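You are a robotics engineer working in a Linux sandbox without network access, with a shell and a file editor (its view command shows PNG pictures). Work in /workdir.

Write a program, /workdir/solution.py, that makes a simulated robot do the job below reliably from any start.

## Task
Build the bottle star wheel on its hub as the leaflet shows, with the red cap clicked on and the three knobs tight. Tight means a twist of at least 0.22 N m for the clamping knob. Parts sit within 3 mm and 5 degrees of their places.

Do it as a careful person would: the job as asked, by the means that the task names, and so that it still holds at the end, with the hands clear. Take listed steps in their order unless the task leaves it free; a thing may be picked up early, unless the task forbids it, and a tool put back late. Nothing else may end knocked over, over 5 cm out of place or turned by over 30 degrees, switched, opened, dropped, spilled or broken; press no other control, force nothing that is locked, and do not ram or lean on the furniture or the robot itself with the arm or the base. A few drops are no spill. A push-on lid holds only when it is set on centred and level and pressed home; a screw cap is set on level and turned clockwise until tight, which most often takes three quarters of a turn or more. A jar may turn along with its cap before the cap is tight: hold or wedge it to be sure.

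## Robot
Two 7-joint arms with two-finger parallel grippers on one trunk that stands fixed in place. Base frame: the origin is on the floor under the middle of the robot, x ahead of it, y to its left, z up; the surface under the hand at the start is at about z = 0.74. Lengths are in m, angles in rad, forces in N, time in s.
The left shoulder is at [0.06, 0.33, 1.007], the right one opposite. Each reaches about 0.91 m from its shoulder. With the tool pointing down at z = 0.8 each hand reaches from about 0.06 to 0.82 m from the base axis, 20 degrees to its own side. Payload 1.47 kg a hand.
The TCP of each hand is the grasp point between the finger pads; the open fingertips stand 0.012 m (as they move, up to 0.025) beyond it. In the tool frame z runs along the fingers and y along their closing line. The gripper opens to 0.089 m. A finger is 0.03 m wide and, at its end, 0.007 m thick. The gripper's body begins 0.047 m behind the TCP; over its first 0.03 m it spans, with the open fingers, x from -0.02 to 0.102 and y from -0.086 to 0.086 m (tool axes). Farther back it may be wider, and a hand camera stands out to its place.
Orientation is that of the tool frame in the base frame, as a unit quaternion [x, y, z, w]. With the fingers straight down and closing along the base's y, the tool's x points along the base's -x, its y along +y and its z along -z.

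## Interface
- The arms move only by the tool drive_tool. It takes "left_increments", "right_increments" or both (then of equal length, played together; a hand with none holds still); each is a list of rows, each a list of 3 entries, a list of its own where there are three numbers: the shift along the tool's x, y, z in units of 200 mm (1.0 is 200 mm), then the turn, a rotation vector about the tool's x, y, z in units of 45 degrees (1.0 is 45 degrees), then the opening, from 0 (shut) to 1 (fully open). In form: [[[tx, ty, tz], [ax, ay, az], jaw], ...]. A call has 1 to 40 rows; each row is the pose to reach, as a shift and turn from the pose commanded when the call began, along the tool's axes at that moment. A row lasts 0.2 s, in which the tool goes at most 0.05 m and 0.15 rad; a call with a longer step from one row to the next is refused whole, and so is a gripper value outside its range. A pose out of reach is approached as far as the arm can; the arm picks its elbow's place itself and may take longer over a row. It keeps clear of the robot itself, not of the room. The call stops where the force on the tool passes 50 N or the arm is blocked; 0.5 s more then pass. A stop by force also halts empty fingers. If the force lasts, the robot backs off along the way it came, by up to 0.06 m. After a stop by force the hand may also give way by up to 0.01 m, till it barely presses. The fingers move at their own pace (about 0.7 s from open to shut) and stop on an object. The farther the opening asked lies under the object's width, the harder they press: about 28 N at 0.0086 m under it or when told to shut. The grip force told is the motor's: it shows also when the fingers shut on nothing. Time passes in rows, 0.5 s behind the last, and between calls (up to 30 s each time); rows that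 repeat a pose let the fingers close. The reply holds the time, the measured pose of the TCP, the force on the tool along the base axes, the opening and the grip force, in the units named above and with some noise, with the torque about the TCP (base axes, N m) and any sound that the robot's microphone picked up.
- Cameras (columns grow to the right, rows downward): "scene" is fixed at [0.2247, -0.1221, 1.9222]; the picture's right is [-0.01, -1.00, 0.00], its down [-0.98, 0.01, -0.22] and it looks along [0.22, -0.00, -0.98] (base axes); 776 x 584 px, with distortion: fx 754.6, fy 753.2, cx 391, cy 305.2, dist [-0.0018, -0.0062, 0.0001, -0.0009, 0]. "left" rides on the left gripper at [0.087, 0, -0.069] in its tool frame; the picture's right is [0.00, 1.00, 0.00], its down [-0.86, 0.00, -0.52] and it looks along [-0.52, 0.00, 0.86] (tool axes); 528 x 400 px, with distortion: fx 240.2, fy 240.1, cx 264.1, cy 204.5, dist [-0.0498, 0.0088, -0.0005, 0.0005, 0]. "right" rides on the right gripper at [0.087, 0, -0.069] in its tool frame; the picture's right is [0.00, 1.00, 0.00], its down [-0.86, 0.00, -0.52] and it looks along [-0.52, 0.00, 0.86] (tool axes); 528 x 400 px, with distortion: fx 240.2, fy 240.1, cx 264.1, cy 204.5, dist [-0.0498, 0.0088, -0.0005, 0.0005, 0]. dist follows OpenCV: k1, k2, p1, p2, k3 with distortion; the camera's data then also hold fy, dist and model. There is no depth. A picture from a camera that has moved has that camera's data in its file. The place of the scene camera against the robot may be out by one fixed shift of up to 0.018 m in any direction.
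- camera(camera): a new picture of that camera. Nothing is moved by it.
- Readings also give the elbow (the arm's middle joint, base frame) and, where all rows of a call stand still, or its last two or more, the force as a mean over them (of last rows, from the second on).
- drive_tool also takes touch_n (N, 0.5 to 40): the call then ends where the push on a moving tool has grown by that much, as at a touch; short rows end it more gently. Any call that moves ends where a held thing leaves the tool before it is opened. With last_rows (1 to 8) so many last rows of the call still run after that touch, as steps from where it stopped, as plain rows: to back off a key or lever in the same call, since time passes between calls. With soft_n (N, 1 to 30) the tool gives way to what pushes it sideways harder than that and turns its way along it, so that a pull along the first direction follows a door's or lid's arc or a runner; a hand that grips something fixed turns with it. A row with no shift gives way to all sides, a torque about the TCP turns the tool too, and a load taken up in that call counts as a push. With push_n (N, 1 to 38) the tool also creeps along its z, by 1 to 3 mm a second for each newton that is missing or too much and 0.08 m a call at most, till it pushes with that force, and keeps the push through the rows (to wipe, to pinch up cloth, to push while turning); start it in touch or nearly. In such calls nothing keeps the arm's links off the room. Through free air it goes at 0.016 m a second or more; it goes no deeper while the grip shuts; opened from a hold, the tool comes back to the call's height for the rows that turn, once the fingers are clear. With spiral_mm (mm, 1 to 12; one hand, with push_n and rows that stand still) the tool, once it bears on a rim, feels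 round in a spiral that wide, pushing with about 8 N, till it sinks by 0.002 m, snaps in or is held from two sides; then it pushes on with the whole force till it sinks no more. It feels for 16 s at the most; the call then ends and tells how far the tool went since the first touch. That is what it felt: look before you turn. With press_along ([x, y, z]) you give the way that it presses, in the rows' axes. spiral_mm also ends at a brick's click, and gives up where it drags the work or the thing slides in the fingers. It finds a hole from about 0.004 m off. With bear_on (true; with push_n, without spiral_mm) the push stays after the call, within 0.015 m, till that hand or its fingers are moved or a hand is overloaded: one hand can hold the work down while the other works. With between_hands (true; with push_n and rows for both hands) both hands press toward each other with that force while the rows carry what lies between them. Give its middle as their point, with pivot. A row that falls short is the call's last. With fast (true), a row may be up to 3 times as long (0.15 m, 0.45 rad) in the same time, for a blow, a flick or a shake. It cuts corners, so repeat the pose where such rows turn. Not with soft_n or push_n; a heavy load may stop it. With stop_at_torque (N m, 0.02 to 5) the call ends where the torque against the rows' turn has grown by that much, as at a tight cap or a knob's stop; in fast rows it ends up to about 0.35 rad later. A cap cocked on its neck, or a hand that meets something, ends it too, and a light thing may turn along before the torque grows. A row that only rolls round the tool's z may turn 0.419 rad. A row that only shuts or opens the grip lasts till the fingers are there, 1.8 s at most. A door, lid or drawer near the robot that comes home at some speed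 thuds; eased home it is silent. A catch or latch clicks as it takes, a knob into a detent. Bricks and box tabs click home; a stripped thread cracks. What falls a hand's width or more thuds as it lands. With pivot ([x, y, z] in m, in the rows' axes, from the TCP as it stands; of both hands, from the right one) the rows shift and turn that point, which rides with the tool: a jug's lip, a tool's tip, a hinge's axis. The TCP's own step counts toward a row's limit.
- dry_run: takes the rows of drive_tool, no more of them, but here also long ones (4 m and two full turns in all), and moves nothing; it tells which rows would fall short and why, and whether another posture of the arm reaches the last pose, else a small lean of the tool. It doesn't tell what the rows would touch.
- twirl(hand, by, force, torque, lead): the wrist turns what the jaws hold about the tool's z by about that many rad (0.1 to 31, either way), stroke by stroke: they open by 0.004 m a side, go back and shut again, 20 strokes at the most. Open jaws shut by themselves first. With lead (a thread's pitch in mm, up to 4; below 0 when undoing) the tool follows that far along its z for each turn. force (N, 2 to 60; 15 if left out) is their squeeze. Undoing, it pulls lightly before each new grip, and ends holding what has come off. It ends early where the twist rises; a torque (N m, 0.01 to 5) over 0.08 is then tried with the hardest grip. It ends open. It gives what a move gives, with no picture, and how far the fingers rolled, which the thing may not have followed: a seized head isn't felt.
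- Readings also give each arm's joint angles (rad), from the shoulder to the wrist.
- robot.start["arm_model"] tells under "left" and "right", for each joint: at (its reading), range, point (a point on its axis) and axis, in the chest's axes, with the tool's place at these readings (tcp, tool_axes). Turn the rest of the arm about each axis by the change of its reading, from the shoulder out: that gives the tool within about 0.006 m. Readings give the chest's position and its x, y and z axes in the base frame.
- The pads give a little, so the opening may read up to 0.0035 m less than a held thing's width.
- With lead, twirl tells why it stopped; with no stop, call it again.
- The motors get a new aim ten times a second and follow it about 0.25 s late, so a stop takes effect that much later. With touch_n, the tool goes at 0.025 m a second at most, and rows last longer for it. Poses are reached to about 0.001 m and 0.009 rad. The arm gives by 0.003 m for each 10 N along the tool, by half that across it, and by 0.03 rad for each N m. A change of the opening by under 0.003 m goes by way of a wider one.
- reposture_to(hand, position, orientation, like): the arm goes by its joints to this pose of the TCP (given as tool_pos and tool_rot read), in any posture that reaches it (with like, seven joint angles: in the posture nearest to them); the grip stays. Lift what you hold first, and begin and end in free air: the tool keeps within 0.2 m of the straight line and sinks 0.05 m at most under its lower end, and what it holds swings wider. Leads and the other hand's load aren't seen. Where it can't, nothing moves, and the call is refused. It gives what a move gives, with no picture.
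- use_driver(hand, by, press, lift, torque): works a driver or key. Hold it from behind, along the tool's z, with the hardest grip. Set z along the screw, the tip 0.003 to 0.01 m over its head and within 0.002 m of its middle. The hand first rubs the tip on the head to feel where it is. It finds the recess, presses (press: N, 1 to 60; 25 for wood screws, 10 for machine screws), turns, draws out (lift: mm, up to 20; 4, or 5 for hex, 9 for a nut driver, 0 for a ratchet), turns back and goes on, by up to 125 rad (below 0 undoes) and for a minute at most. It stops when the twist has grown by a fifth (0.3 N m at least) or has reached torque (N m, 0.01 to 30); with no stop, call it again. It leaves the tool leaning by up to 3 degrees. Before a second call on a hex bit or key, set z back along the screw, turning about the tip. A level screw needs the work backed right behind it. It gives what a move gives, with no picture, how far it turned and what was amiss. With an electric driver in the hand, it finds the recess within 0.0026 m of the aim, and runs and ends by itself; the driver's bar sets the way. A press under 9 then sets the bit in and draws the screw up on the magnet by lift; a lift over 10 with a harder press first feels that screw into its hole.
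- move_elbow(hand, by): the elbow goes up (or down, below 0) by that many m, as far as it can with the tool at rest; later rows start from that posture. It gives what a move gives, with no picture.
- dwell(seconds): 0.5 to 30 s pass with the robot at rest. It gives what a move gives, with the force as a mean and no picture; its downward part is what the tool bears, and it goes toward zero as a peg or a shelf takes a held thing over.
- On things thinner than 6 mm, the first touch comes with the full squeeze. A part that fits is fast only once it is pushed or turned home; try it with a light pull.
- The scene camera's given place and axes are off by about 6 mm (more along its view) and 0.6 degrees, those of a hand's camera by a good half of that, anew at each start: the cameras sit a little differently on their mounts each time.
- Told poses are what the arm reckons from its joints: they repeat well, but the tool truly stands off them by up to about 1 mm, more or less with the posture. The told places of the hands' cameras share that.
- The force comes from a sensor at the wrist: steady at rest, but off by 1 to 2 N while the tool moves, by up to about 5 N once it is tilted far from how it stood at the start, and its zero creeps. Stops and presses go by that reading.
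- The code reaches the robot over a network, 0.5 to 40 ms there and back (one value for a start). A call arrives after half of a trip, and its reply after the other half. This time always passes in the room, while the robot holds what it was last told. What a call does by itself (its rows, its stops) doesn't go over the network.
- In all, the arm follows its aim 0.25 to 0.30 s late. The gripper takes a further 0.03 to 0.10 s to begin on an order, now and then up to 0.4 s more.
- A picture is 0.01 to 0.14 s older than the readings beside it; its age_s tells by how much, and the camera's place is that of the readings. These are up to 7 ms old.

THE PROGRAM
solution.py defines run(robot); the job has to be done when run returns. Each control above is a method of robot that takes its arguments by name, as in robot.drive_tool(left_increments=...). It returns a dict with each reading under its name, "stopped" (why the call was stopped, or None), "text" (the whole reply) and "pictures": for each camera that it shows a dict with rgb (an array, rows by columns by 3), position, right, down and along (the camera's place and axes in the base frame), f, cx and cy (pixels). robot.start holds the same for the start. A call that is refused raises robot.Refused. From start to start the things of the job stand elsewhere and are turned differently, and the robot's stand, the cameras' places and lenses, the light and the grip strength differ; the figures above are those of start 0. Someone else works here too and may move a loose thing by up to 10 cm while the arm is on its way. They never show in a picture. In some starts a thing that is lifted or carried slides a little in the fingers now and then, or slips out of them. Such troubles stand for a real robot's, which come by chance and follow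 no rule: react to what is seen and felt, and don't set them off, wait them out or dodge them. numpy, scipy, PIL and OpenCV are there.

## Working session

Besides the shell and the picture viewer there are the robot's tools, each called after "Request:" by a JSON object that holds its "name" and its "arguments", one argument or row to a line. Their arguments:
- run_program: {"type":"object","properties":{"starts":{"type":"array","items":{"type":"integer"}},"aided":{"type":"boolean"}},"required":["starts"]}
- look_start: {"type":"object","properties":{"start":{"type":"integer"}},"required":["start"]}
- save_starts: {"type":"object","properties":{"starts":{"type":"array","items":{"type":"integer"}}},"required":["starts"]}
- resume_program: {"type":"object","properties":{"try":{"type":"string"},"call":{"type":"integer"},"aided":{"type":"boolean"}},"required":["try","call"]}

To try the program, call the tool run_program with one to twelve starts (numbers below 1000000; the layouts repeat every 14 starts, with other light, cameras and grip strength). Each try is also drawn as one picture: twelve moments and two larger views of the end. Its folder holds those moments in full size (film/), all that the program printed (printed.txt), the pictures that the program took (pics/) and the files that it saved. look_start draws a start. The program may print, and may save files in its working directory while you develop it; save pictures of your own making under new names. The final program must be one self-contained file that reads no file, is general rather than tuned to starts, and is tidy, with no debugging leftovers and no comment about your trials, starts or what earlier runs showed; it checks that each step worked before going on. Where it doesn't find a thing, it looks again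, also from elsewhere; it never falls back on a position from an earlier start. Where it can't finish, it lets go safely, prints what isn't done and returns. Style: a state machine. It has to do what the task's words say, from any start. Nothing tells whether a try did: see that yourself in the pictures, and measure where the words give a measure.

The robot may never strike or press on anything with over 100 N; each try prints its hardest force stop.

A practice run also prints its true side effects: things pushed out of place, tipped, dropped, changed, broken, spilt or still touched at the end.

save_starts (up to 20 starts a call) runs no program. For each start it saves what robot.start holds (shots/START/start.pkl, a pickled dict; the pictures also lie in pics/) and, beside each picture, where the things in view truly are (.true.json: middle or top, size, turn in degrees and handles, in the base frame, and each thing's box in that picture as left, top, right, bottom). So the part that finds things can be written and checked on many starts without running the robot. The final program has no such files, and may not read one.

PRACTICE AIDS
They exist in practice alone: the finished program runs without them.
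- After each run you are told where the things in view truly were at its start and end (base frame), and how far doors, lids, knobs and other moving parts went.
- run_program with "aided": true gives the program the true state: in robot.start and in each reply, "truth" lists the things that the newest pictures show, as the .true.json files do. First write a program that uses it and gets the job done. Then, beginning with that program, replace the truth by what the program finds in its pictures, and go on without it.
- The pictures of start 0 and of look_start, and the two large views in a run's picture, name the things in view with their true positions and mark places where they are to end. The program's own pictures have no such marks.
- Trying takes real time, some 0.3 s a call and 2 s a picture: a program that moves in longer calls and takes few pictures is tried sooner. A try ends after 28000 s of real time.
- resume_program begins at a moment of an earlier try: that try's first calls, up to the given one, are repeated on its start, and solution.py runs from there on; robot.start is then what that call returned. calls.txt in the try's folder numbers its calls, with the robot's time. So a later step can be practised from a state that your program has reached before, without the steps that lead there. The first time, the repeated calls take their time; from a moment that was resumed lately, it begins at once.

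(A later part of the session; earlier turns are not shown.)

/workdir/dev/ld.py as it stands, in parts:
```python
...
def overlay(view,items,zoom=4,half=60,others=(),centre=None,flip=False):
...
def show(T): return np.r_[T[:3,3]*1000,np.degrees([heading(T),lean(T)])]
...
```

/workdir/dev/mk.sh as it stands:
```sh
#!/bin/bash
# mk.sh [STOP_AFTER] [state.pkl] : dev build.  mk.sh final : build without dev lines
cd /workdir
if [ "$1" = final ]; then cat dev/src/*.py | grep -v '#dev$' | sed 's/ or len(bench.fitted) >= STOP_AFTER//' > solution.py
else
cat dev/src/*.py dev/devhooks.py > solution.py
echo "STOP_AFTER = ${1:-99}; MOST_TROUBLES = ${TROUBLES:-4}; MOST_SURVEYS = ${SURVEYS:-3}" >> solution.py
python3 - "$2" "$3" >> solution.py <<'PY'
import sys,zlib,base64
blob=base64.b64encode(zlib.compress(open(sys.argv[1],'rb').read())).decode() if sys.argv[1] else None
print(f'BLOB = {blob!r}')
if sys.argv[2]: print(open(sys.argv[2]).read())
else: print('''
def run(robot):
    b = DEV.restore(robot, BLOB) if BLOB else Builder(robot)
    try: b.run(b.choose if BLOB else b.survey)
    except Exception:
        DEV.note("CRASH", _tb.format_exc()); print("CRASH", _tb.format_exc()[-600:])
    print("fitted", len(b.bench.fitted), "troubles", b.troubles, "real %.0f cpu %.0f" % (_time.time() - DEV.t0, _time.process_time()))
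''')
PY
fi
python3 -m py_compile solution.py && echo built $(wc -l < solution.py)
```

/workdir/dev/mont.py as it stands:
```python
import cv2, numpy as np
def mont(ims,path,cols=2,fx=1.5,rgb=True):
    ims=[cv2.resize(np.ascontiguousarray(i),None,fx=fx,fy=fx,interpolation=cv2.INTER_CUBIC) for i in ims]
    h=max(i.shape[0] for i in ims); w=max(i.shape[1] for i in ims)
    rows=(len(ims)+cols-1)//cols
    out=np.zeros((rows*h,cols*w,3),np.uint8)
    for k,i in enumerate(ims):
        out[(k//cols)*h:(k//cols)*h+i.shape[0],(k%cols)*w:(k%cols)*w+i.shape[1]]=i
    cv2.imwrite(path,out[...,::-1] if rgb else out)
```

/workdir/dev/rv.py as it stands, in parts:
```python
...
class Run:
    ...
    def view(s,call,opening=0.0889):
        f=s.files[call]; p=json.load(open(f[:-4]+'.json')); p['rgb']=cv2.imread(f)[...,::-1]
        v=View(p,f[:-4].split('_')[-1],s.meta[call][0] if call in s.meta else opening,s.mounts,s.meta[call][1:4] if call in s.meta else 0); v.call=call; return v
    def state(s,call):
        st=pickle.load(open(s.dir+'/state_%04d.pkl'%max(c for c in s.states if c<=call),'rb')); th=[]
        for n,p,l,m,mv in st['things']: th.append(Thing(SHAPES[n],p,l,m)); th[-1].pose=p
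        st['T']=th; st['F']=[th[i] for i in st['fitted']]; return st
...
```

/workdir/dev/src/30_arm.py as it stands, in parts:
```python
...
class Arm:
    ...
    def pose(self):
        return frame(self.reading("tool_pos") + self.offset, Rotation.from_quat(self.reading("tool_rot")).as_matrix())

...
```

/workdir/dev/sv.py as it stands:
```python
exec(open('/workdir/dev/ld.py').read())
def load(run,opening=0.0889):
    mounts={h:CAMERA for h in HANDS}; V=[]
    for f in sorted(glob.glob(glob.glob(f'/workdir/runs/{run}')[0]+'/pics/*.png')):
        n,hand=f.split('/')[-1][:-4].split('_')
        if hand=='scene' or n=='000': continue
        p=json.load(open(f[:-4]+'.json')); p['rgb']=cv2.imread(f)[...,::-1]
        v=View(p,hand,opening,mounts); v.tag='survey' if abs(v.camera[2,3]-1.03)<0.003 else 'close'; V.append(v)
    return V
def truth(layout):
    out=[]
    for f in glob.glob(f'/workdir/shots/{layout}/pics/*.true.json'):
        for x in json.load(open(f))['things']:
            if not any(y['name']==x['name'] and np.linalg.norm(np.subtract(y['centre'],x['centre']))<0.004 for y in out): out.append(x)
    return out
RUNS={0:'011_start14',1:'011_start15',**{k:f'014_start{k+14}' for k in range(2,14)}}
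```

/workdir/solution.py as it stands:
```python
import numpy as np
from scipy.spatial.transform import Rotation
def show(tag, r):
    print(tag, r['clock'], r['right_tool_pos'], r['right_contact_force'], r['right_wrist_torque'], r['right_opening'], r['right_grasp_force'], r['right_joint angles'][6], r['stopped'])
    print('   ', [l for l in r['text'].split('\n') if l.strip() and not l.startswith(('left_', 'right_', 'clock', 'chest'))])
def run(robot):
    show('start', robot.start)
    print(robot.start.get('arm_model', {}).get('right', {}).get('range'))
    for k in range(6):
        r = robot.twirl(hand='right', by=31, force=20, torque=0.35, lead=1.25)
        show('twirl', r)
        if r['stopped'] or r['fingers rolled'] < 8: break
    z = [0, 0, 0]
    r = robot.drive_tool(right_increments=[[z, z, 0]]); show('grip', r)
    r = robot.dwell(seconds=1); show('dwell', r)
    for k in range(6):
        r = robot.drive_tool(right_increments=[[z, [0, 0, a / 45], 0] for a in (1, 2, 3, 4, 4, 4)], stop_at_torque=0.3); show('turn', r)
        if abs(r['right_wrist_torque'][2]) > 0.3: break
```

Request:
{"name": "resume_program", "arguments": {
  "try": "runs/017_start16",
  "call": 522
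}}

```text
start 16: the program ran to its end; ended at 991 s after 11 calls; force stops 0; side effects: star knob is still touched; picture: runs/018_start16/film.png
truly, at the start (base frame, m): star plate middle [0.575, 0.22, 0.764], turned -82.0 degrees; star plate middle [0.577, -0.253, 0.762], turned 175.0 degrees; pocket pad middle [0.519, 0.428, 0.775], turned -29.0 degrees; pocket pad middle [0.394, 0.126, 0.775], turned -5.0 degrees; pocket pad middle [0.521, 0.042, 0.775], turned 18.0 degrees; pocket pad middle [0.465, 0.286, 0.751], turned 52.0 degrees; pocket pad middle [0.421, 0.457, 0.775], turned 107.0 degrees; pocket pad middle [0.415, 0.082, 0.775], turned -113.0 degrees; spacer middle [0.385, 0.203, 0.755], turned 87.0 degrees; brass washer middle [0.33, 0.033, 0.759], turned -90.0 degrees; spacer middle [0.295, 0.156, 0.755], turned -125.0 degrees; brass washer middle [0.33, -0.02, 0.759], turned -90.0 degrees; spacer middle [0.415, -0.265, 0.755], turned 146.0 degrees; brass washer middle [0.33, -0.073, 0.759], turned -90.0 degrees; clamp disc middle [0.517, -0.57, 0.75], turned -28.0 degrees; clamping knob middle [0.406, -0.05, 0.76], turned -68.0 degrees
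truly, at the end (base frame, m): star plate middle [0.53, -0.049, 0.823], turned -90.0 degrees; star plate middle [0.53, -0.05, 0.781], turned -150.0 degrees; pocket pad middle [0.469, -0.084, 0.81], turned -151.0 degrees; pocket pad middle [0.469, -0.015, 0.81], turned 151.0 degrees; pocket pad middle [0.529, 0.021, 0.81], turned 91.0 degrees; pocket pad middle [0.59, -0.085, 0.81], turned -31.0 degrees; pocket pad middle [0.529, -0.119, 0.81], turned -91.0 degrees; pocket pad middle [0.591, -0.015, 0.81], turned 30.0 degrees; spacer middle [0.509, -0.013, 0.802], turned 80.0 degrees; brass washer middle [0.509, -0.086, 0.836], turned -119.0 degrees; spacer middle [0.508, -0.086, 0.802], turned -129.0 degrees; brass washer middle [0.509, -0.013, 0.836], turned -87.0 degrees; spacer middle [0.572, -0.05, 0.802], turned 127.0 degrees; brass washer middle [0.572, -0.05, 0.836], turned -27.0 degrees; clamp disc middle [0.53, -0.049, 0.839], turned -30.0 degrees; clamping knob middle [0.425, -0.212, 0.76], turned -68.0 degrees
about the tool's z of: [3.665, -3.491]"]
dwell 985.5 [0.5715, -0.0499, 0.8883] [-0.1, -0.1, 0.6] [-0.16, 0.15, -0.04] 0.0315 28.1 0.047 None
    []
turn 986.5 [0.5716, -0.0498, 0.8883] [0.4, 1.1, -0.4] [-0.23, -0.11, -0.11] 0.0315 27.8 0.054 stopped in row 3 (right hand): the torque grew by the amount asked; the commanded pose is now the measured one
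    ["right joints allow a turn about the tool's z of: [3.665, -3.491]", 'stopped in row 3 (right hand): the torque grew by the amount asked; the commanded pose is now the measured one']
turn 987.5 [0.5717, -0.0498, 0.8883] [0.1, 0.8, -0.2] [-0.12, -0.03, -0.2] 0.0315 27.5 0.059 stopped in row 3 (right hand): the torque grew by the amount asked; the commanded pose is now the measured one
    ["right joints allow a turn about the tool's z of: [3.665, -3.491]", 'stopped in row 3 (right hand): the torque grew by the amount asked; the commanded pose is now the measured one']
turn 988.5 [0.5717, -0.0498, 0.8883] [-0.7, 1.2, -0.1] [-0.11, 0.02, -0.15] 0.0315 27.2 0.065 stopped in row 3 (right hand): the torque grew by the amount asked; the commanded pose is now the measured one
    ["right joints allow a turn about the tool's z of: [3.142, -3.491]", 'stopped in row 3 (right hand): the torque grew by the amount asked; the commanded pose is now the measured one']
turn 989.5 [0.5717, -0.0498, 0.8882] [-0.4, 1.0, -0.2] [-0.07, 0.05, -0.17] 0.0315 28.1 0.072 stopped in row 3 (right hand): the torque grew by the amount asked; the commanded pose is now the measured one
    ["right joints allow a turn about the tool's z of: [3.142, -3.491]", 'stopped in row 3 (right hand): the torque grew by the amount asked; the commanded pose is now the measured one']
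turn 990.5 [0.5717, -0.0498, 0.8882] [-0.5, 1.3, -0.3] [-0.25, -0.13, -0.06] 0.0315 28.3 0.077 stopped in row 3 (right hand): the torque grew by the amount asked; the commanded pose is now the measured one
    ["right joints allow a turn about the tool's z of: [3.142, -3.665]", 'stopped in row 3 (right hand): the torque grew by the amount asked; the commanded pose is now the measured one']
turn 991.5 [0.5717, -0.0498, 0.8882] [-0.6, 1.3, 0.0] [-0.17, -0.04, -0.11] 0.0315 28.0 0.082 stopped in row 3 (right hand): the torque grew by the amount asked; the commanded pose is now the measured one
    ["right joints allow a turn about the tool's z of: [3.142, -3.665]", 'stopped in row 3 (right hand): the torque grew by the amount asked; the commanded pose is now the measured one']
```

```bash
cd /workdir; head -16 runs/018_start16/printed.txt | cut -c1-600
```

```text
start 822.9 [0.5708, -0.0495, 0.898] [-0.3, 0.5, 0.3] [-0.15, -0.07, -0.01] 0.0315 27.9 0.627 stopped in row 6 (right hand): the force on the tool changed by as much as was asked; the commanded pose now lies on the row's line, as far along as the tool got
    ["right joints allow a turn about the tool's z of: [2.618, -4.014]", "stopped in row 6 (right hand): the force on the tool changed by as much as was asked; the commanded pose now lies on the row's line, as far along as the tool got"]
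[[-3.05433, 3.05433], [-2.02458, 2.05949], [-3.05433, 3.05433], [-0.05236, 3.15905], [-3.05433, 3.05433], [-1.65806, 3.10669], [-3.05433, 3.05433]]
twirl 886.4 [0.5719, -0.0498, 0.8931] [-0.2, 1.0, -0.1] [-0.16, -0.03, -0.01] 0.0475 0.1 2.716 None
    ['fingers rolled: 17.977', 'strokes: 7']
twirl 948.8 [0.5704, -0.0501, 0.8894] [-0.4, 0.9, -0.2] [-0.15, -0.06, 0.0] 0.0475 0.2 2.705 None
    ['fingers rolled: 15.708', 'strokes: 6']
twirl 982.8 [0.5715, -0.0497, 0.8882] [-0.2, 1.0, -0.2] [-0.15, -0.04, 0.0] 0.0475 0.0 0.045 the twist at the wrist rose to the torque asked for
    ['fingers rolled: 4.52', 'strokes: 4', 'stopped: the twist at the wrist rose to the torque asked for']
grip 984.0 [0.5716, -0.0499, 0.8883] [-1.7, 0.2, 1.1] [-0.24, -0.16, 0.09] 0.0315 27.7 0.045 None
    ["right joints allow a turn about the tool's z of: [3.665, -3.491]"]
dwell 985.5 [0.5715, -0.0499, 0.8883] [-0.1, -0.1, 0.6] [-0.16, 0.15, -0.04] 0.0315 28.1 0.047 None
    []
turn 986.5 [0.5716, -0.0498, 0.8883] [0.4, 1.1, -0.4] [-0.23, -0.11, -0.11] 0.0315 27.8 0.054 stopped in row 3 (right hand): the torque grew by the amount asked; the commanded pose is now the measured one
    ["right joints allow a turn about the tool's z of: [3.665, -3.491]", 'stopped in row 3 (right hand): the torque grew by the amount asked; the commanded pose is now the measured one']
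turn 987.5 [0.5717, -0.0498, 0.8883] [0.1, 0.8, -0.2] [-0.12, -0.03, -0.2] 0.0315 27.5 0.059 stopped in row 3 (right hand): the torque grew by the amount asked; the commanded pose is now the measured one
```

```bash
cd /workdir
awk '/PLAN.*knob/{f=1} f' runs/017_start19/log.txt | grep -v -E 'hold|wheel|== ' | cut -c1-260 | tail -50; grep -h -E "twirl|short.*(None|twist)" runs/017_start{15,18,20}/log.txt | grep -v twirled | cut -c1-120
```

```text
467 722 PLAN right knob [ 540.3 -135. 739.5 2.5 0. ] -> [621.8 -0.5 837.6 -0. 0. ] seat w 30 droop 0 tool [ 540.2 -135. 795.2 -117.5 180. ]
471 726   seen [ -0.32 -0.19 0.03 -16.58 8.72 -6.98] 0.481
474 731   gripped [ 540.45 -134.27 795.4 ] F [-0.5 -0.1 0.2] Tq [ 0.02 -0.1 0.02] op 31.6 21.9 None
480 738   inserted [622.15 0.13 900.8 ] F [-0.8 -0.3 1.1] Tq [ 0.04 -0.06 0.02] op 31.6 22.1 stopped in row 6 (right hand): the force on the tool changed by as much as was asked; the 
480 738   short [ 0.04 0.61 7.2 -1.22 -4.37 3.96]
481 801     TEXT twirl ['fingers rolled: 15.882', 'strokes: 6'] ['fingers rolled', 'strokes']
481 801   twirled [621.75 0.63 898. ] F [-0.5 -0.1 0.2] Tq [ 0.02 -0.09 0. ] op 47.6 0.0 None
481 801   short [ -0.27 1.09 4.71 0.17 -7.66 -175.9 ] None
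482 863     TEXT twirl ['fingers rolled: 15.882', 'strokes: 6'] ['fingers rolled', 'strokes']
482 863   twirled [621.95 0.13 895.8 ] F [-0.4 -0.6 0.6] Tq [ 0.12 -0.06 -0.02] op 47.6 0.1 None
482 863   short [ -0.07 0.59 2.51 -14.81 -11.02 -352.71] None
486 866   CHECK knob [ -0.05 0.01 0.96 -4.92 8.74 681.11] 0.715
486 866 PLAN right knob [333.8 -61.5 738.8 46.3 0. ] -> [558.8 35.9 837.6 60. 0. ] seat w 30 droop 0 tool [333.7 -61.5 794.5 46.3 180. ]
490 874   seen [ 0.86 0.75 1.69 13.07 -6.04 7.58] 0.628
493 879   gripped [334.35 -60.37 796.4 ] F [ 0. -0.6 0.7] Tq [ 0.07 -0.01 -0.01] op 31.6 21.7 None
502 890   inserted [559.15 37.03 901.5 ] F [-0.5 -0.3 0.8] Tq [ 0.03 -0.03 -0.02] op 31.6 22.2 stopped in row 5 (right hand): the force on the tool changed by as much as was asked; the 
502 890   short [ 0.05 -0.01 8.08 -4.1 4.43 -0.42]
503 955     TEXT twirl ['fingers rolled: 19.199', 'strokes: 7'] ['fingers rolled', 'strokes']
503 955   twirled [558.85 36.63 898.6 ] F [-0.6 -0.3 0.1] Tq [ 0.04 -0.09 -0.01] op 47.6 0.1 None
503 955   short [ -0.45 0.13 4.96 21.7 -6.47 2771.86] None
504 1017     TEXT twirl ['fingers rolled: 15.533', 'strokes: 6'] ['fingers rolled', 'strokes']
504 1017   twirled [558.75 36.03 897. ] F [-0.4 -0.5 -0.1] Tq [ 0.07 -0.06 -0.01] op 47.6 0.1 None
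504 1017   short [ -0.55 -0.47 3.36 24.47 -18.66 2944.98] None
508 1021   CHECK knob [ -0.1 -0.16 0.14 -2.46 11.99 -194.14] 0.707
508 1021 PLAN left knob [ 730. 67.8 780.7 -151.8 180. ] -> [465. 134.8 756.3 131.3 90. ] table w 15.6 droop 0 tool [727.1 82.3 781.4 101.3 135. ]
508 1021 reposture right [ 0.84 0.56 -0.29 1.4 0.17 1.21 2.83] [-0.8 -0.49 0. 2.18 -0. 1.45 -1.59]
515 1037   seen [ 0.47 -0.88 0.07 -18.44 -13.35 14.73] 0.705
519 1048   gripped [727.55 81.47 783.54] F [ 0.5 -0.1 4.6] Tq [ 0.05 0.14 -0.11] op 15.7 21.8 None
525 1059   landed [462.85 132.67 771.14] F [0.3 0.3 0.6] Tq [-0.06 0.09 -0.04] op 15.1 22.3 stopped in row 6 (left hand): the force on the tool changed by as much as was asked; the c
525 1059   above table 0.0767
529 1064   set down [ -1.23 0.95 -0.04 39.27 70.96 -64.93] 0.321
529 1064 TROUBLE the knob did not stay where it was set down
536 1077 small knob [465.9 133.7 754.3 119.1 86.9] 0.474
536 1077 PLAN left knob [465.9 133.7 754.3 119.1 86.9] -> [480. 148. 740. 58.6 0. ] table w 33 droop 0 tool [501.6 160.6 771.3 37. 138.1]
540 1086   seen [ 0.29 -1.57 2.38 66.7 147.11 44.21] 0.643
542 1089   blocked [502.25 159.17 782.94] F [ 0.8 -0.8 0.4] Tq [ 0.11 0.04 -0.16] op 42.3 0.0 stopped in row 7 (left hand): the force on the tool changed by as much as was asked; the c
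542 1089 TROUBLE the fingers met something on the way down to the knob
549 1102 small knob [468.1 130.2 754.7 125.6 88.8] 0.378
549 1102 PLAN left knob [468.1 130.2 754.7 125.6 88.8] -> [480. 148. 740. 52.3 0. ] table w 33 droop 0 tool [500.9 161.4 770.1 43.5 136.2]
553 1112   seen [ -1.33 2.3 2.13 231.44 259.74 -65.84] 0.615
555 1116   blocked [505.05 158.17 784.34] F [ 1. -0.5 0.5] Tq [ 0.08 0.03 -0.13] op 42.9 0.1 stopped in row 7 (left hand): the force on the tool changed by as much as was asked; the c
555 1116 TROUBLE the fingers met something on the way down to the knob
562 1128 small knob [465.4 133.6 754.3 118.1 87.7] 0.41
562 1128 PLAN left knob [465.4 133.6 754.3 118.1 87.7] -> [480. 148. 740. 51.1 0. ] table w 33 droop 0 tool [501.2 160.8 770.6 37.2 137.3]
566 1138   seen [ 0.99 -1.53 2.6 174.3 221.03 69.71] 0.693
568 1141   blocked [503.85 158.77 784.34] F [ 0.8 -0.7 0.2] Tq [ 0.08 0.06 -0.15] op 42.9 0.1 stopped in row 7 (left hand): the force on the tool changed by as much as was asked; the c
568 1141 TROUBLE the fingers met something on the way down to the knob
566 957     TEXT twirl ['fingers rolled: 20.944', 'strokes: 7'] ['fingers rolled', 'strokes']
566 957   short [ 1.98 0.14 4.11 22.91 25.65 1184.86] None
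567 1020     TEXT twirl ['fingers rolled: 15.359', 'strokes: 6'] ['fingers rolled', 'strokes']
567 1020   short [ 1.78 -0.06 0.51 25.6 17.57 1527.6 ] None
589 1118     TEXT twirl ['fingers rolled: 20.246', 'strokes: 7'] ['fingers rolled', 'strokes']
589 1118   short [ 1.68 0.63 4.06 10.53 39.25 1742.97] None
590 1183     TEXT twirl ['fingers rolled: 15.708', 'strokes: 6'] ['fingers rolled', 'strokes']
590 1183   short [ 1.88 0.73 1.36 8.61 40.22 1732.18] None
608 1277     TEXT twirl ['fingers rolled: 20.42', 'strokes: 7'] ['fingers rolled', 'strokes']
608 1277   short [ 0.77 0.92 5.22 -2.82 12. 1557.54] None
609 1340     TEXT twirl ['fingers rolled: 15.533', 'strokes: 6'] ['fingers rolled', 'strokes']
609 1340   short [ 1.97 1.22 3.22 6.87 17.18 1725.18] None
524 877     TEXT twirl ['fingers rolled: 21.118', 'strokes: 7'] ['fingers rolled', 'strokes']
524 877   short [ 0.19 0.6 3.06 -2.36 4.89 862.75] None
525 939     TEXT twirl ['fingers rolled: 15.882', 'strokes: 6'] ['fingers rolled', 'strokes']
525 939   short [ -0.11 -0. 0.46 0.16 2.99 681.48] None
543 1026     TEXT twirl ['fingers rolled: 19.024', 'strokes: 7'] ['fingers rolled', 'strokes']
543 1026   short [ 0.01 0.36 5.95 -4.78 12.84 2952.45] None
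544 1087     TEXT twirl ['fingers rolled: 15.708', 'strokes: 6'] ['fingers rolled', 'strokes']
544 1087   short [ -0.09 -0.54 3.85 7.41 -14.34 2949.77] None
566 1175     TEXT twirl ['fingers rolled: 15.882', 'strokes: 6'] ['fingers rolled', 'strokes']
566 1175   short [ 0.23 0.36 4.63 2.78 5.48 -185.09] None
567 1236     TEXT twirl ['fingers rolled: 15.708', 'strokes: 6'] ['fingers rolled', 'strokes']
567 1236   short [ 0.23 0.66 1.33 -6.89 -13.91 -191.39] None
614 1016     TEXT twirl ['fingers rolled: 21.118', 'strokes: 7'] ['fingers rolled', 'strokes']
614 1016   short [ 0.24 0.13 3.72 -7.13 10.58 862.1 ] None
615 1079     TEXT twirl ['fingers rolled: 16.057', 'strokes: 6'] ['fingers rolled', 'strokes']
615 1079   short [ -0.26 -0.37 0.52 11.34 16.06 511.12] None
638 1177     TEXT twirl ['fingers rolled: 21.118', 'strokes: 7'] ['fingers rolled', 'strokes']
638 1177   short [ -0.23 0.2 4.7 -9.29 -11.69 875.21] None
639 1238     TEXT twirl ['fingers rolled: 15.882', 'strokes: 6'] ['fingers rolled', 'strokes']
639 1238   short [ -0.23 0.2 2.5 -15.56 7.48 695.79] None
660 1333     TEXT twirl ['fingers rolled: 20.42', 'strokes: 7'] ['fingers rolled', 'strokes']
660 1333   short [ 0.4 -0.8 3.55 11.13 15.05 1558.76] None
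661 1394     TEXT twirl ['fingers rolled: 15.708', 'strokes: 6'] ['fingers rolled', 'strokes']
661 1394   short [ 0.9 -0.9 1.25 2.86 -8.32 1556.85] None
```

```bash
cd /workdir; cat dev/rv.py; cat dev/ld.py; grep -h -E "MISS|NOT ARR|reposture|pushed" runs/017_start*/log.txt | cut -c1-220
```

```text
exec(open('/workdir/dev/ld.py').read())
SHAPES={x.name:x for x in LARGE+SMALL}
HUBS={0:(.53,-.15),3:(.53,-.15),4:(.53,-.15),1:(.53,-.25),2:(.53,-.05),7:(.53,-.05),10:(.53,-.05),5:(.58,0),6:(.58,-.2),13:(.58,-.2),8:(.58,-.05),9:(.53,0),11:(.48,-.1),12:(.63,-.15)}
class Run:
    def __init__(s,name):
        s.dir=glob.glob(f'/workdir/runs/{name}')[0]; s.start=int(s.dir.split('start')[-1]); s.hub=upright((*HUBS[s.start%14],0.74))
        fs=[f for f in glob.glob(s.dir+'/pics/*.png') if not f.split('/')[-1].startswith('000')]; fs.sort(key=lambda f:int(f.split('/')[-1].split('_')[0]))
        s.log=open(s.dir+'/log.txt').read().split('\n'); s.meta={}
        try:
            with open(s.dir+'/views.txt') as f: s.meta={int(l.split()[0]):np.array(l.split()[1:],float) for l in f}
        except OSError: pass
        calls=sorted(s.meta) or [int(l.split()[0]) for l in open(s.dir+'/calls.txt') if 'camera' in l]
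        s.files=dict(zip(calls,fs[len(fs)-len(calls):])); s.mounts={h:CAMERA for h in HANDS}
        s.states=sorted(int(f[-8:-4]) for f in glob.glob(s.dir+'/state_*.pkl'))
    def view(s,call,opening=0.0889):
        f=s.files[call]; p=json.load(open(f[:-4]+'.json')); p['rgb']=cv2.imread(f)[...,::-1]
        v=View(p,f[:-4].split('_')[-1],s.meta[call][0] if call in s.meta else opening,s.mounts,s.meta[call][1:4] if call in s.meta else 0); v.call=call; return v
    def state(s,call):
        st=pickle.load(open(s.dir+'/state_%04d.pkl'%max(c for c in s.states if c<=call),'rb')); th=[]
        for n,p,l,m,mv in st['things']: th.append(Thing(SHAPES[n],p,l,m)); th[-1].pose=p
        st['T']=th; st['F']=[th[i] for i in st['fitted']]; return st
    def lines(s,word): return [(int(l.split()[0]),l) for l in s.log if word in l]
import glob,pickle,sys,time,json
for _f in sorted(glob.glob("/workdir/dev/src/*.py"))+["/workdir/dev/devhooks.py"]: exec(compile(open(_f).read(),_f,'exec'))
sys.path.insert(0,'/workdir/dev')
from mont import mont
np.set_printoptions(precision=2,suppress=True,linewidth=180)
def overlay(view,items,zoom=4,half=60,others=(),centre=None,flip=False):
    c=view.project(apply(items[0][1],items[0][0].middle)) if centre is None else np.array(centre)
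    x0,y0=np.round(c-half).astype(int)
    im=cv2.warpAffine(view.rgb,np.array([[zoom,0,-x0*zoom],[0,zoom,-y0*zoom]],float),(int(2*half*zoom),int(2*half*zoom)),flags=cv2.INTER_CUBIC)
    for sh,T in items:
        o=Outline(sh,T,view,others,2); r,w=o.match(T,1.5)
        for p,ww in zip(o.pixels,w):
            cv2.circle(im,tuple(np.round((p-[x0,y0])*zoom).astype(int)),1,(0,255,255) if ww>0.4 else (255,0,255),-1)
    return im[::-1,::-1] if flip else im
def show(T): return np.r_[T[:3,3]*1000,np.degrees([heading(T),lean(T)])]
def shots(run):
    out=[]
    for s in pickle.load(open(glob.glob(f'/workdir/runs/{run}*/shots.pkl')[0],'rb')):
        C=s['tool']@CAMERA
        v=View(dict(right=C[:3,0],down=C[:3,1],along=C[:3,2],position=C[:3,3],f=s['focal'][0],fy=s['focal'][1],cx=s['centre'][0],cy=s['centre'][1],dist=s['lens'],rgb=s['rgb']),s['hand'],s['opening'],{s['hand']:s['mount']})
        v.tag=s['tag']; out.append(v)
    return out
def rectify(v,x0,x1,y0,y1,z,mmpx=0.5,grid=0.01):
    xs=np.arange(x1,x0,-mmpx*MM); ys=np.arange(y1,y0,-mmpx*MM)
    P=np.stack(np.broadcast_arrays(xs[:,None],ys[None,:],z),-1); px=v.project(P).astype(np.float32)
    im=cv2.remap(v.rgb,px,None,cv2.INTER_CUBIC)
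    if grid:
        for x in np.arange(np.ceil(x0/grid),x1/grid)*grid:
            for y in np.arange(np.ceil(y0/grid),y1/grid)*grid:
                big=abs(x/0.05-round(x/0.05))<1e-6 and abs(y/0.05-round(y/0.05))<1e-6
                cv2.circle(im,(int(round((y1-y)/mmpx/MM)),int(round((x1-x)/mmpx/MM))),2 if big else 0,(0,255,255) if big else (0,0,255),-1)
    return im
0 0 reposture right [ 1.27 -0.8 -0.69 2.16 -0.48 1.65 -2.44] [-0.8 -0.49 -0. 2.18 -0. 1.45 -1.59]
3 5 reposture left [ 0.87 -0.27 -0.19 1.96 -0.05 1.45 -2.45] [-0.82 -0.04 0.01 1.89 0.31 0.95 -0.77]
64 82 reposture right [ 0.09 0.36 -0.54 1.96 0.24 0.88 0.64] [-0.29 -0.73 -0. 2.65 -0.14 0.49 0.2 ]
68 89 reposture right [-0.56 0.12 0.18 2.79 0.04 -0.51 -0.04] [-0.44 -0.26 0.01 2.04 0.22 1.2 -0.95]
74 99 NOT ARRIVED there is no way there [ 567.4 -571.1 834.2 122. 138. ] [ 558.6 -454.1 899.8 73.9 169.9] [-0.2 0.23 0.03 1.96 -0.22 0.99 -1.34]
91 141 reposture left [ 0.67 0.39 -0.13 2.02 0.05 0.47 0.06] [ 0.83 -0.19 -0.03 2.11 -0.8 1.06 1.53]
99 155 reposture left [0.67 0.88 0.2 1.03 0.08 1.1 2.08] [ 0.65 -0.11 0. 1.89 0.04 1.2 -0.23]
103 162 reposture left [ 0.86 0.99 0.07 0.8 -0.06 1.19 0.05] [ 0.93 0.28 -0.01 1.42 -0.23 1.31 -2.1 ]
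104 164    MISS [ -0.35 0.85 -15.62 -0.65 1. 3.37] [ 0.88 1.1 0.06 0.41 -0.06 1.46 0.04] clock: 164.0|left_tool_pos: [0.5244, -0.2459, 0.9589]|left_tool_rot: [0.904, -0.419, 0.078, 0.037]|left_contact_force: [0.4, 0.1, 0
274 468 reposture right [-0.55 0.49 0.9 1.82 -0.44 1.05 -1.58] [ 0.84 -0.19 -0. 1.92 0. 1.41 0.17]
335 557 reposture right [ 1.39 0.22 -0.45 2.3 -0.86 0.97 2.33] [ 0.65 -0.32 -0. 2.04 -0.01 1.42 -0.18]
398 652 reposture right [ 0.47 0.1 -0.47 2.17 0.05 0.89 -0.04] [-0.8 -0.49 -0. 2.18 -0. 1.45 -1.59]
419 686 reposture right [-0.79 -0.3 -0.18 2.03 -0.05 1.41 -1.74] [ 0.55 -0.32 0. 2.05 0.02 1.4 -0.94]
460 743 reposture right [ 0.49 0.1 -0.32 2.13 0.03 0.91 1.99] [-0.49 -0.67 -0. 2.3 0. 1.51 -2.59]
480 775    pushed [ 529.91 -249.26 876.91] F [-11.4 -1.4 23. ] Tq [-0.14 0.24 0.04] op 29.6 27.6 None
527 833 reposture right [-0.17 0.08 0.43 2.17 -0.02 0.92 -1.94] [ 0.59 -0.68 -0. 2.31 0. 1.52 2.69]
613 1343 reposture right [ 0.11 -0.02 -0.01 2.17 -0. 1. 2.56] [-0.8 -0.49 -0. 2.18 -0. 1.45 -1.59]
0 0 reposture right [ 1.58 -0.67 -0.89 2.06 -0.51 1.55 -2.31] [-0.8 -0.49 -0. 2.18 -0. 1.45 -1.59]
3 6 reposture left [ 0.86 -0.34 -0.21 1.88 -0.07 1.59 -2.49] [-0.82 -0.04 0.01 1.89 0.31 0.95 -0.77]
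70 88 reposture right [ 0.28 0.19 -0.15 2.33 0.3 0.38 -0.58] [ 0.39 -0.56 -0.01 2.47 -0.71 0.79 1.16]
80 106 reposture right [ 0.02 0.24 0.53 2.03 -0.1 0.74 -0.28] [ 0.42 0.13 0. 1.54 0.1 1.62 -2.55]
126 222 reposture left [-0.42 0.19 0.89 2.25 -0.21 0.79 -2.21] [ 0.71 -0.29 0. 2.02 -0. 1.42 1.5 ]
145 251 reposture left [ 0.88 0.8 0.14 1.29 -0.12 1.07 1.83] [-0.8 -0.49 0. 2.18 0. 1.45 -1.59]
229 392 reposture right [ 0.69 0.26 -0.2 2.04 0.07 0.85 -0.2 ] [-0.8 -0.49 -0. 2.18 -0. 1.45 -1.59]
232 398 reposture left [-0.78 -0.3 -0.18 2.01 -0.06 1.42 -1.74] [ 0.38 0.1 0. 1.6 -0. 1.44 2.61]
254 440 reposture left [ 0.7 1.07 0.09 0.65 -0.07 1.41 2.85] [ 0.66 -0.26 0. 1.99 -0. 1.41 -2.89]
255 442    MISS [ -2.08 0.79 -63.98 -5.2 -9.06 -0.26] [ 0.73 1.13 0.05 0.42 -0.04 1.58 2.84] clock: 441.5|left_tool_pos: [0.584, -0.1452, 0.9198]|left_tool_rot: [0.5, 0.866, -0.001, 0.005]|left_contact_force: [-0.2, -0.2
292 508    pushed [528.36 26.9 860.8 ] F [-3.1 2.5 17.7] Tq [ 0.05 0.22 -0.04] op 7.5 28.7 None
333 574 reposture left [ 1.09 0.45 -0.35 1.69 0.17 1.02 2.76] [-0.12 -0.4 0. 2.11 0. 1.43 0.17]
365 623 reposture left [ 0.47 0.34 -0.12 2.14 -0.45 1.13 0.07] [ 0.48 -0.92 -0.03 2.94 0.46 0.08 -0.51]
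375 638 reposture left [ 1.05 0.81 -0.64 2.84 -0.16 -1.48 0.44] [ 0.52 -0.26 -0. 1.99 -0. 1.41 0.02]
434 723    pushed [530.14 -48.9 873.83] F [-13. -5.7 24.7] Tq [-0.31 0.25 -0.04] op 29.5 27.8 None
573 1257 reposture right [ 1.54 0.36 -1.15 1.93 0.36 1.09 3.06] [-0.8 -0.49 -0. 2.18 -0. 1.45 -1.59]
0 0 reposture right [ 1.05 -0.2 -0.52 1.96 -0.1 1.35 -2.58] [-0.8 -0.49 -0. 2.18 -0. 1.45 -1.59]
3 5 reposture left [ 1.44 -0.72 -0.83 2.17 -0.51 1.51 -2.36] [-0.82 -0.04 0.01 1.89 0.31 0.95 -0.77]
70 88 reposture right [ 0.09 0.12 -0.18 2.39 0.38 0.44 -0.88] [ 0.14 -0.71 -0.01 2.6 -0.57 0.67 0.86]
80 105 reposture right [-0.31 0.09 0.67 2.21 -0.02 0.7 -0.25] [ 0.24 -0.01 0. 1.71 0.14 1.55 -2.26]
297 488 reposture right [ 0.07 0.07 0.44 2.2 -0.04 0.89 2.61] [ 1.11 -0.03 0. 1.76 0. 1.42 -0.05]
320 522 reposture right [ 0.39 -0.04 -0.05 2.31 0.01 0.87 1.38] [-0.8 -0.49 -0. 2.18 -0. 1.45 -1.59]
340 551 reposture left [ 0.6 0.34 -0.1 2.02 0.06 0.78 -1.27] [-0.8 -0.49 -0. 2.18 -0. 1.45 -1.59]
343 558 reposture right [-0.79 -0.3 -0.18 2.02 -0.06 1.42 -1.74] [ 0.71 0.03 0. 1.68 0.01 1.43 -0.71]
402 645 reposture right [ 0.64 0.38 -0.43 1.8 0.18 1. -0.92] [-0.63 -0.5 -0. 2.19 -0. 1.46 1.47]
421 673 reposture right [-0.08 0.2 0.47 2.02 -0.1 0.94 2.09] [ 0.38 -0.47 -0. 2.17 -0. 1.45 -2.76]
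437 700    pushed [ 531.42 -150.25 874.87] F [-9.6 -3.6 25.1] Tq [-0.25 0.27 -0.04] op 29.7 27.5 None
571 1240 reposture right [ 0.28 0.03 0.03 2.11 -0.01 0.99 2.61] [-0.8 -0.49 -0. 2.18 -0. 1.45 -1.59]
1 5 reposture left [ 0.89 -0.53 -0.29 2.1 -0.14 1.56 -2.5 ] [-0.82 -0.04 0.01 1.89 0.31 0.95 -0.77]
32 38 reposture right [-0.1 -0.43 -0.73 2.01 -0.28 1.46 -1.53] [-0.82 -0.04 0.01 1.89 0.31 0.95 -0.77]
70 92 reposture right [ 0.08 0.43 -0.17 1.96 0.38 0.56 -0.82] [ 0.09 -0.39 0.01 2.38 -0.6 0.57 0.89]
80 110 reposture right [-0.11 0.56 0.8 1.7 -0.44 0.9 -0.04] [ 0.45 0.33 0. 1.27 0.1 1.68 -2.51]
93 137 reposture left [ 0.21 0.29 -0.14 2.13 0.28 0.5 -0.6 ] [ 0.3 -0.45 -0. 2.39 -0.7 0.71 1.1 ]
103 154 reposture left [-0.02 0.53 0.68 1.7 -0.36 0.88 -0.09] [ 0.45 0.34 0. 1.26 0.1 1.68 -2.51]
109 194 reposture left [ 0.46 0.91 -0.07 0.93 0.03 1.29 -2.3 ] [ 0.29 0.14 0.01 1.67 0.14 0.97 -0.37]
192 319 reposture left [ 0.78 0.47 -0.28 1.74 0.16 0.94 -0.12] [-0.05 -0.16 0. 1.89 0. 1.41 -2.67]
303 496 reposture right [ 1.18 0.53 -0.61 1.65 0.32 1.08 2.55] [-0.8 -0.49 0. 2.18 -0. 1.45 -1.59]
344 558 reposture left [ 0.79 0.72 -0.19 1.24 0.13 1.18 0.61] [-0.49 -0.42 0. 2.13 0. 1.44 0.89]
400 639    pushed [581.05 -0.87 874.3 ] F [-10.6 -8.5 25.5] Tq [-0.17 0.3 0.04] op 29.9 21.9 None
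508 1021 reposture right [ 0.84 0.56 -0.29 1.4 0.17 1.21 2.83] [-0.8 -0.49 0. 2.18 -0. 1.45 -1.59]
0 0 reposture right [ 1.45 -0.51 -0.86 2.11 -0.39 1.39 -2.42] [-0.8 -0.49 -0. 2.18 -0. 1.45 -1.59]
3 6 reposture left [ 0.9 -0.32 -0.24 1.93 -0.07 1.52 -2.46] [-0.82 -0.04 0.01 1.89 0.31 0.95 -0.77]
64 80 reposture right [ 0.09 0.38 -0.51 1.9 0.23 0.91 0.7 ] [-0.25 -0.68 0. 2.63 -0.2 0.48 0.28]
68 87 reposture right [-1.12 0.18 0.92 2.73 0.47 -0.48 -0.38] [-0.4 -0.23 0.01 2.02 0.21 1.19 -0.91]
100 150 reposture left [ 0.78 0.93 -0.23 0.91 0.45 1.24 1.84] [ 0.57 -0.08 0. 1.86 0.06 1.2 -0.32]
104 158 reposture left [ 0.75 0.96 0.07 0.82 -0.06 1.19 -0.07] [ 0.83 0.26 -0.01 1.45 -0.21 1.27 -2.2 ]
110 193 reposture left [ 1.07 1.06 0.16 0.58 -0.17 1.5 -1.91] [ 0.94 0.25 -0. 1.45 -0.01 1.27 0.06]
111 195    MISS [ -0.07 1.39 -38.73 -1.46 -0.9 4.64] [ 1.09 1.1 0.11 0.45 -0.13 1.58 -1.93] clock: 194.6|left_tool_pos: [0.3756, -0.2999, 0.9344]|left_tool_rot: [-0.038, 0.999, 0.0, 0.018]|left_contact_force: [0.3, -0.3,
114 201 reposture left [ 1.03 0.91 0.03 1.07 -0.06 0.99 0.2 ] [ 0.48 -0.39 0. 2.11 0.03 1.42 1.8 ]
176 308 reposture right [-0.24 0.86 0.86 1.47 -0.66 1.14 2.82] [ 0.24 -0.4 -0. 2.11 -0. 1.43 2.85]
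199 339 reposture right [ 0.18 0.45 0.05 1.75 -0.01 0.92 2.81] [ 0.85 -0. -0. 1.72 0. 1.42 -1.76]
235 398 reposture right [ 0.1 -0.01 -0.19 2.56 -0.09 0.56 -2.12] [ 0.57 -0.81 -0.01 2.59 -0.87 1.47 1.76]
303 501 reposture right [ 0.6 1.13 0.48 0.69 -0.44 1.38 2.67] [ 0.25 0.19 0. 1.49 0. 1.47 -1.86]
304 502    MISS [ -1.12 -1.17 -141.19 -0.39 -0.16 1.53] [ 0.7 1.15 0.28 0.46 -0.26 1.53 2.6 ] clock: 502.4|left_tool_pos: [0.2712, 0.6592, 1.0818]|left_tool_rot: [0.924, -0.384, -0.003, 0.001]|left_contact_force: [0.3, -
357 577 reposture right [ 0.48 0.13 -0.14 2.11 0.04 0.9 -0.69] [-0.8 -0.49 -0. 2.18 -0. 1.45 -1.59]
378 610 reposture right [-0.79 -0.3 -0.18 2.02 -0.06 1.42 -1.73] [ 0.61 0. -0. 1.71 -0.01 1.44 -0.36]
401 643 reposture right [ 0.27 0.07 -0.07 2.19 0. 0.88 1.22] [-0.8 -0.49 -0. 2.18 -0. 1.45 -1.59]
422 678 reposture right [-0.79 -0.3 -0.18 2.02 -0.06 1.42 -1.74] [ 0.42 -0.05 0. 1.77 0.01 1.43 0.62]
460 737 reposture right [-0.27 -0.37 -0.6 2.01 -0.21 1.44 -1.6 ] [ 0.57 -0.1 0. 1.83 0.01 1.43 2.12]
521 824    pushed [ 581.89 -198.69 874.28] F [-10.2 -2.4 26.2] Tq [-0.08 0.26 -0.04] op 29.6 26.1 None
536 848 reposture right [ 0.05 -0.14 0.28 2.71 0.11 0.57 -2.92] [ 0.21 0.08 -0. 1.62 -0.01 1.42 -2.83]
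643 1241 reposture right [ 0.47 0.23 -0.16 1.87 0.03 1.06 2.75] [-0.18 -0.78 -0. 2.36 -0. 1.56 -2.6 ]
665 1397 reposture right [ 0.35 0.16 -0.18 1.97 0.04 1.01 2.78] [-0.8 -0.49 -0. 2.18 -0. 1.45 -1.59]
```

```bash
cd /workdir; cat > /tmp/v1.py <<'E'
exec(open('/workdir/dev/rv.py').read())
R=Run('017_start19'); st=R.state(536); R.mounts.update(st['mounts'])
k=[t for t in st['T'] if t.shape is KNOB and t.loose][0]
print(show(k.pose), k.middle, k.pose[:3,2])
calls=[c for c in R.files if 519<c<=555]; print(calls)
ims=[overlay(R.view(c),[(KNOB,k.pose)],zoom=3,half=50) for c in calls if c>523]
while len(ims)%4: ims.append(0*ims[0])
cv2.imwrite('view/a.png',np.vstack([np.hstack(ims[i:i+4]) for i in range(0,len(ims),4)])[...,::-1])
E
python3 /tmp/v1.py
```

```text
[465.92 133.7  754.31 119.14  86.85] [0.48 0.15 0.76] [0.8  0.6  0.05]
[521, 523, 529, 532, 534, 536, 538, 540, 545, 547, 549, 551, 553]
```

View /workdir/view/a.png

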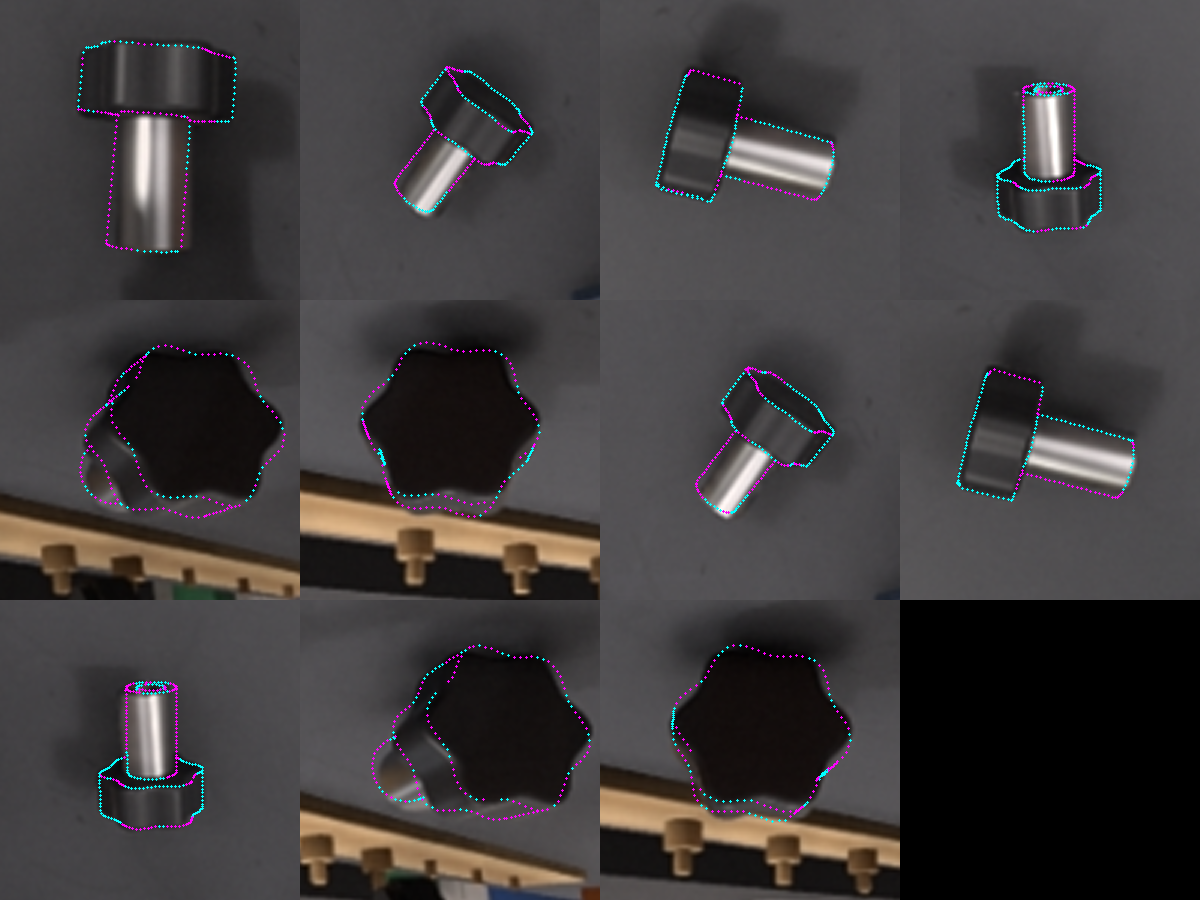

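```bash
cd /workdir; cat dev/simplan.py; cat dev/det.py; cat dev/par.sh; ls runs dev; du -sh runs; df -h . | tail -1
```

```text
exec(open('/workdir/dev/det.py').read())
class FakeRobot:
    def __init__(s,L): s.start=pickle.load(open(f'/workdir/shots/{L}/start.pkl','rb'))
def bare_of(F,top):
    spots=np.array([t.middle[:2] for t in F.known]); hull=np.zeros(top.shape,np.uint8)
    cv2.fillConvexPoly(hull,cv2.convexHull(np.stack(cells(spots,F.CELL)[::-1],1).astype(np.int32)),1)
    return top&(hull>0)
def simulate(L,things,top,wall,bare,verbose=True):
    rig=Rig(FakeRobot(L)); hub=[t for t in things if t.shape is HUB][0]; fitted=[]; arms=rig.arms[::-1]; out=[]
    for seats in stages(hub,fitted):
        while seats:
            if not any(t.loose and t.shape is seats[0].shape for t in things): out.append('MISSING '+seats[0].shape.name); break
            t0=time.time()
            if seats[0].shape is PLATE and sum(t.shape is PLATE for t in things)==1: return
            try: plan=Planner(arms,things,wall,bare).next_move(seats)
            except Trouble as e: out.append('FAIL '+str(e)+str([show(t.pose).round() for t in things if t.loose and t.shape is seats[0].shape])); pickle.dump(([(t.shape.name,t.pose,t.loose) for t in things],wall,bare),open(f"/tmp/fail{L}.pkl","wb")); print(L,out[-3:]); return
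            t=plan.thing; arms=sorted(arms,key=lambda a:a is not plan.arm)
            tl=lambda T:'%.0f'%np.degrees(np.arctan2(T[2,0],-T[2,2]))
            d=f'{plan.arm.hand[0].upper()}:{t.shape.name.split()[-1]}'
            if t.shape is PLATE: d+='(D%.0f psi%.0f%s)'%(plan.droop/DEG,heading(plan.goal)/DEG,' out' if plan.hold[0,0]>0 else '')
            elif not plan.seat: d+='[%.0f>%.0f w%.0f tilt %s>%s to %s]'%(lean(t.pose)/DEG,lean(plan.goal)/DEG,plan.width/MM,tl(t.pose@plan.hold),tl(plan.goal@plan.hold),(plan.goal[:2,3]*100).round().astype(int))
            elif t.shape is PAD: d+='%.0f'%(plan.width/MM)
            if time.time()-t0>4: d+='<%.0fs>'%(time.time()-t0)
            out.append(d)
            if plan.seat: t.pose=shifted(plan.goal,-UP*(plan.goal[2,3]-plan.seat.pose[2,3])); t.loose=False; fitted.append(t); seats.remove(plan.seat)
            else: t.pose=plan.goal; t.moves+=1
    print(L," ".join(o for o in out if "(" in o or "FAIL" in o or "MISS" in o or "<" in o),len(out),flush=True)
if __name__=='__main__':
  for L in map(int,sys.argv[1:]):
    V,S=prepared(L); things=allof(L)
    for t in things: t.loose=t.shape not in FIXTURES
    F=Finder(S,things); top,wall=F.ground([t for t in things if t.shape is HUB][0].pose[:3,3])
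    simulate(L,things,top,wall,bare_of(F,top))
exec(open('/workdir/dev/sv.py').read())
def prepared(L):
    """survey views with mounts calibrated as far as the data set allows"""
    import os
    V=load(RUNS[L]); S=[v for v in V if v.tag=='survey']; m=V[0].mounts; f=f'/workdir/dev/cache/m{L}.pkl'
    if os.path.exists(f): m.update(pickle.load(open(f,'rb'))); return V,S
    plates=[t for t in truth(L) if t['name']=='star plate']
    for hand,sg in (('left',1),('right',-1)):
        t=max(plates,key=lambda t:sg*t['centre'][1]); c=np.array(t['centre'])
        vs=best_views([v for v in V if v.hand==hand],c,[],9)
        P,a=max((fit(PLATE,upright(c-[0,0,.006],t['yaw']*DEG+k*30*DEG),vs,reaches=(12,8,4,2)) for k in (0,1)),key=lambda e:e[1])
        P,a=calibrate(PLATE,P,vs); d=c-apply(P,PLATE.middle)
        if not any(v.tag=='close' for v in vs): m[hand]=shifted(m[hand],vs[0].tool[:3,:3].T@d)
        print(L,hand,len(vs),'%.2f'%a,d*1e3)
    os.makedirs('/workdir/dev/cache',exist_ok=True); pickle.dump(dict(m),open(f,'wb')); return V,S
SHAPES={s.name:s for s in (HUB,RAIL,TRAY,RISER,PLATE,DISC,PAD,CAP,WASHER,SPACER,KNOB)}
NAMES={'pad':'pocket pad','washer':'brass washer','knob':'clamping knob'}
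def versus(L,t):
    c=[x for x in truth(L) if x['name']==NAMES.get(t.shape.name,t.shape.name)]
    if not c: return ''
    x=min(c,key=lambda x:np.linalg.norm(x['centre']-t.middle)); d=(t.middle-x['centre'])*1e3
    if np.linalg.norm(d)>40: return '(no truth)'
    dy=wrapped(heading(t.pose)-x['yaw']*DEG)/DEG if t.shape is PAD and x['tilt']<5 else 0
    bad=np.linalg.norm(d)>4 or abs(dy)>8 or abs(x['tilt']-lean(t.pose)/DEG)>8
    return f"err {d.round(1)} yaw {dy:.0f} tilt {x['tilt']}"+(' BAD' if bad else '')
def run_large(L,S):
    F=Finder(S,[]); out=[]
    for sh in (PLATE,PLATE,DISC,HUB,RAIL,TRAY,RISER,RISER):
        P,m=F.large(sh); out.append(f'{sh.name[-5:]} {np.round(show(P)).astype(int) if m>0.3 else ""} {m:.2f}')
        if m>0.3: F.explain(Thing(sh,P))
    pickle.dump([(t.shape.name,t.pose) for t in F.known],open(f'/workdir/dev/cache/large{L}.pkl','wb')); return out
def large(L): return [Thing(SHAPES[n],p) for n,p in pickle.load(open(f'/workdir/dev/cache/large{L}.pkl','rb'))]
def allof(L): return [Thing(SHAPES[n],p) for n,p in pickle.load(open(f'/workdir/dev/cache/all{L}.pkl','rb'))]
def strip(S,point,things=(),n=4,zoom=3,half=36):
    ims=[overlay(v,[(t.shape,t.pose) for t in things],zoom,half,centre=v.project(np.array(point))) for v in best_views(S,np.array(point),[],n)]
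    return np.hstack(ims+[np.zeros((2*half*zoom,2*half*zoom,3),np.uint8)]*(n-len(ims)))
#!/bin/bash
export OMP_NUM_THREADS=1 OPENBLAS_NUM_THREADS=1; cd /workdir
python3 $1 0 2 4 6 8 10 12 > /tmp/o1 2>&1 & python3 $1 1 3 5 7 9 11 13 > /tmp/o2 2>&1; wait; cat /tmp/o1 /tmp/o2 | tr -s ' '
dev:
base0.py
base1.py
cache
det.py
devhooks.py
e1.py
e2.py
e3.py
e4.py
kin0.py
ld.py
lg.sh
m1.py
measure_models.py
mk.sh
mont.py
mounts0.pkl
par.sh
rect.py
rv.py
shapefit.py
simplan.py
sol_017.py
src
src_old
sv.py
t1.py
t2.py
t3.py
t4.py
tb.py

runs:
002_start13
003_start0
004_start0
005_start0
006_start1
007_start0
008_start0
009_start0
010_start0
011_start14
011_start15
012_start14
013_start14
014_start16
014_start17
014_start18
014_start19
014_start20
014_start21
014_start22
014_start23
014_start24
014_start25
014_start26
014_start27
015_start16
016_start16
016_start18
016_start19
017_start15
017_start16
017_start18
017_start19
017_start20
018_start16
856M	runs
/dev/vda        252G  2.3G   79G   3% /
```

```bash
cd /workdir; dev/mk.sh 0
```

```text
built 2098
```

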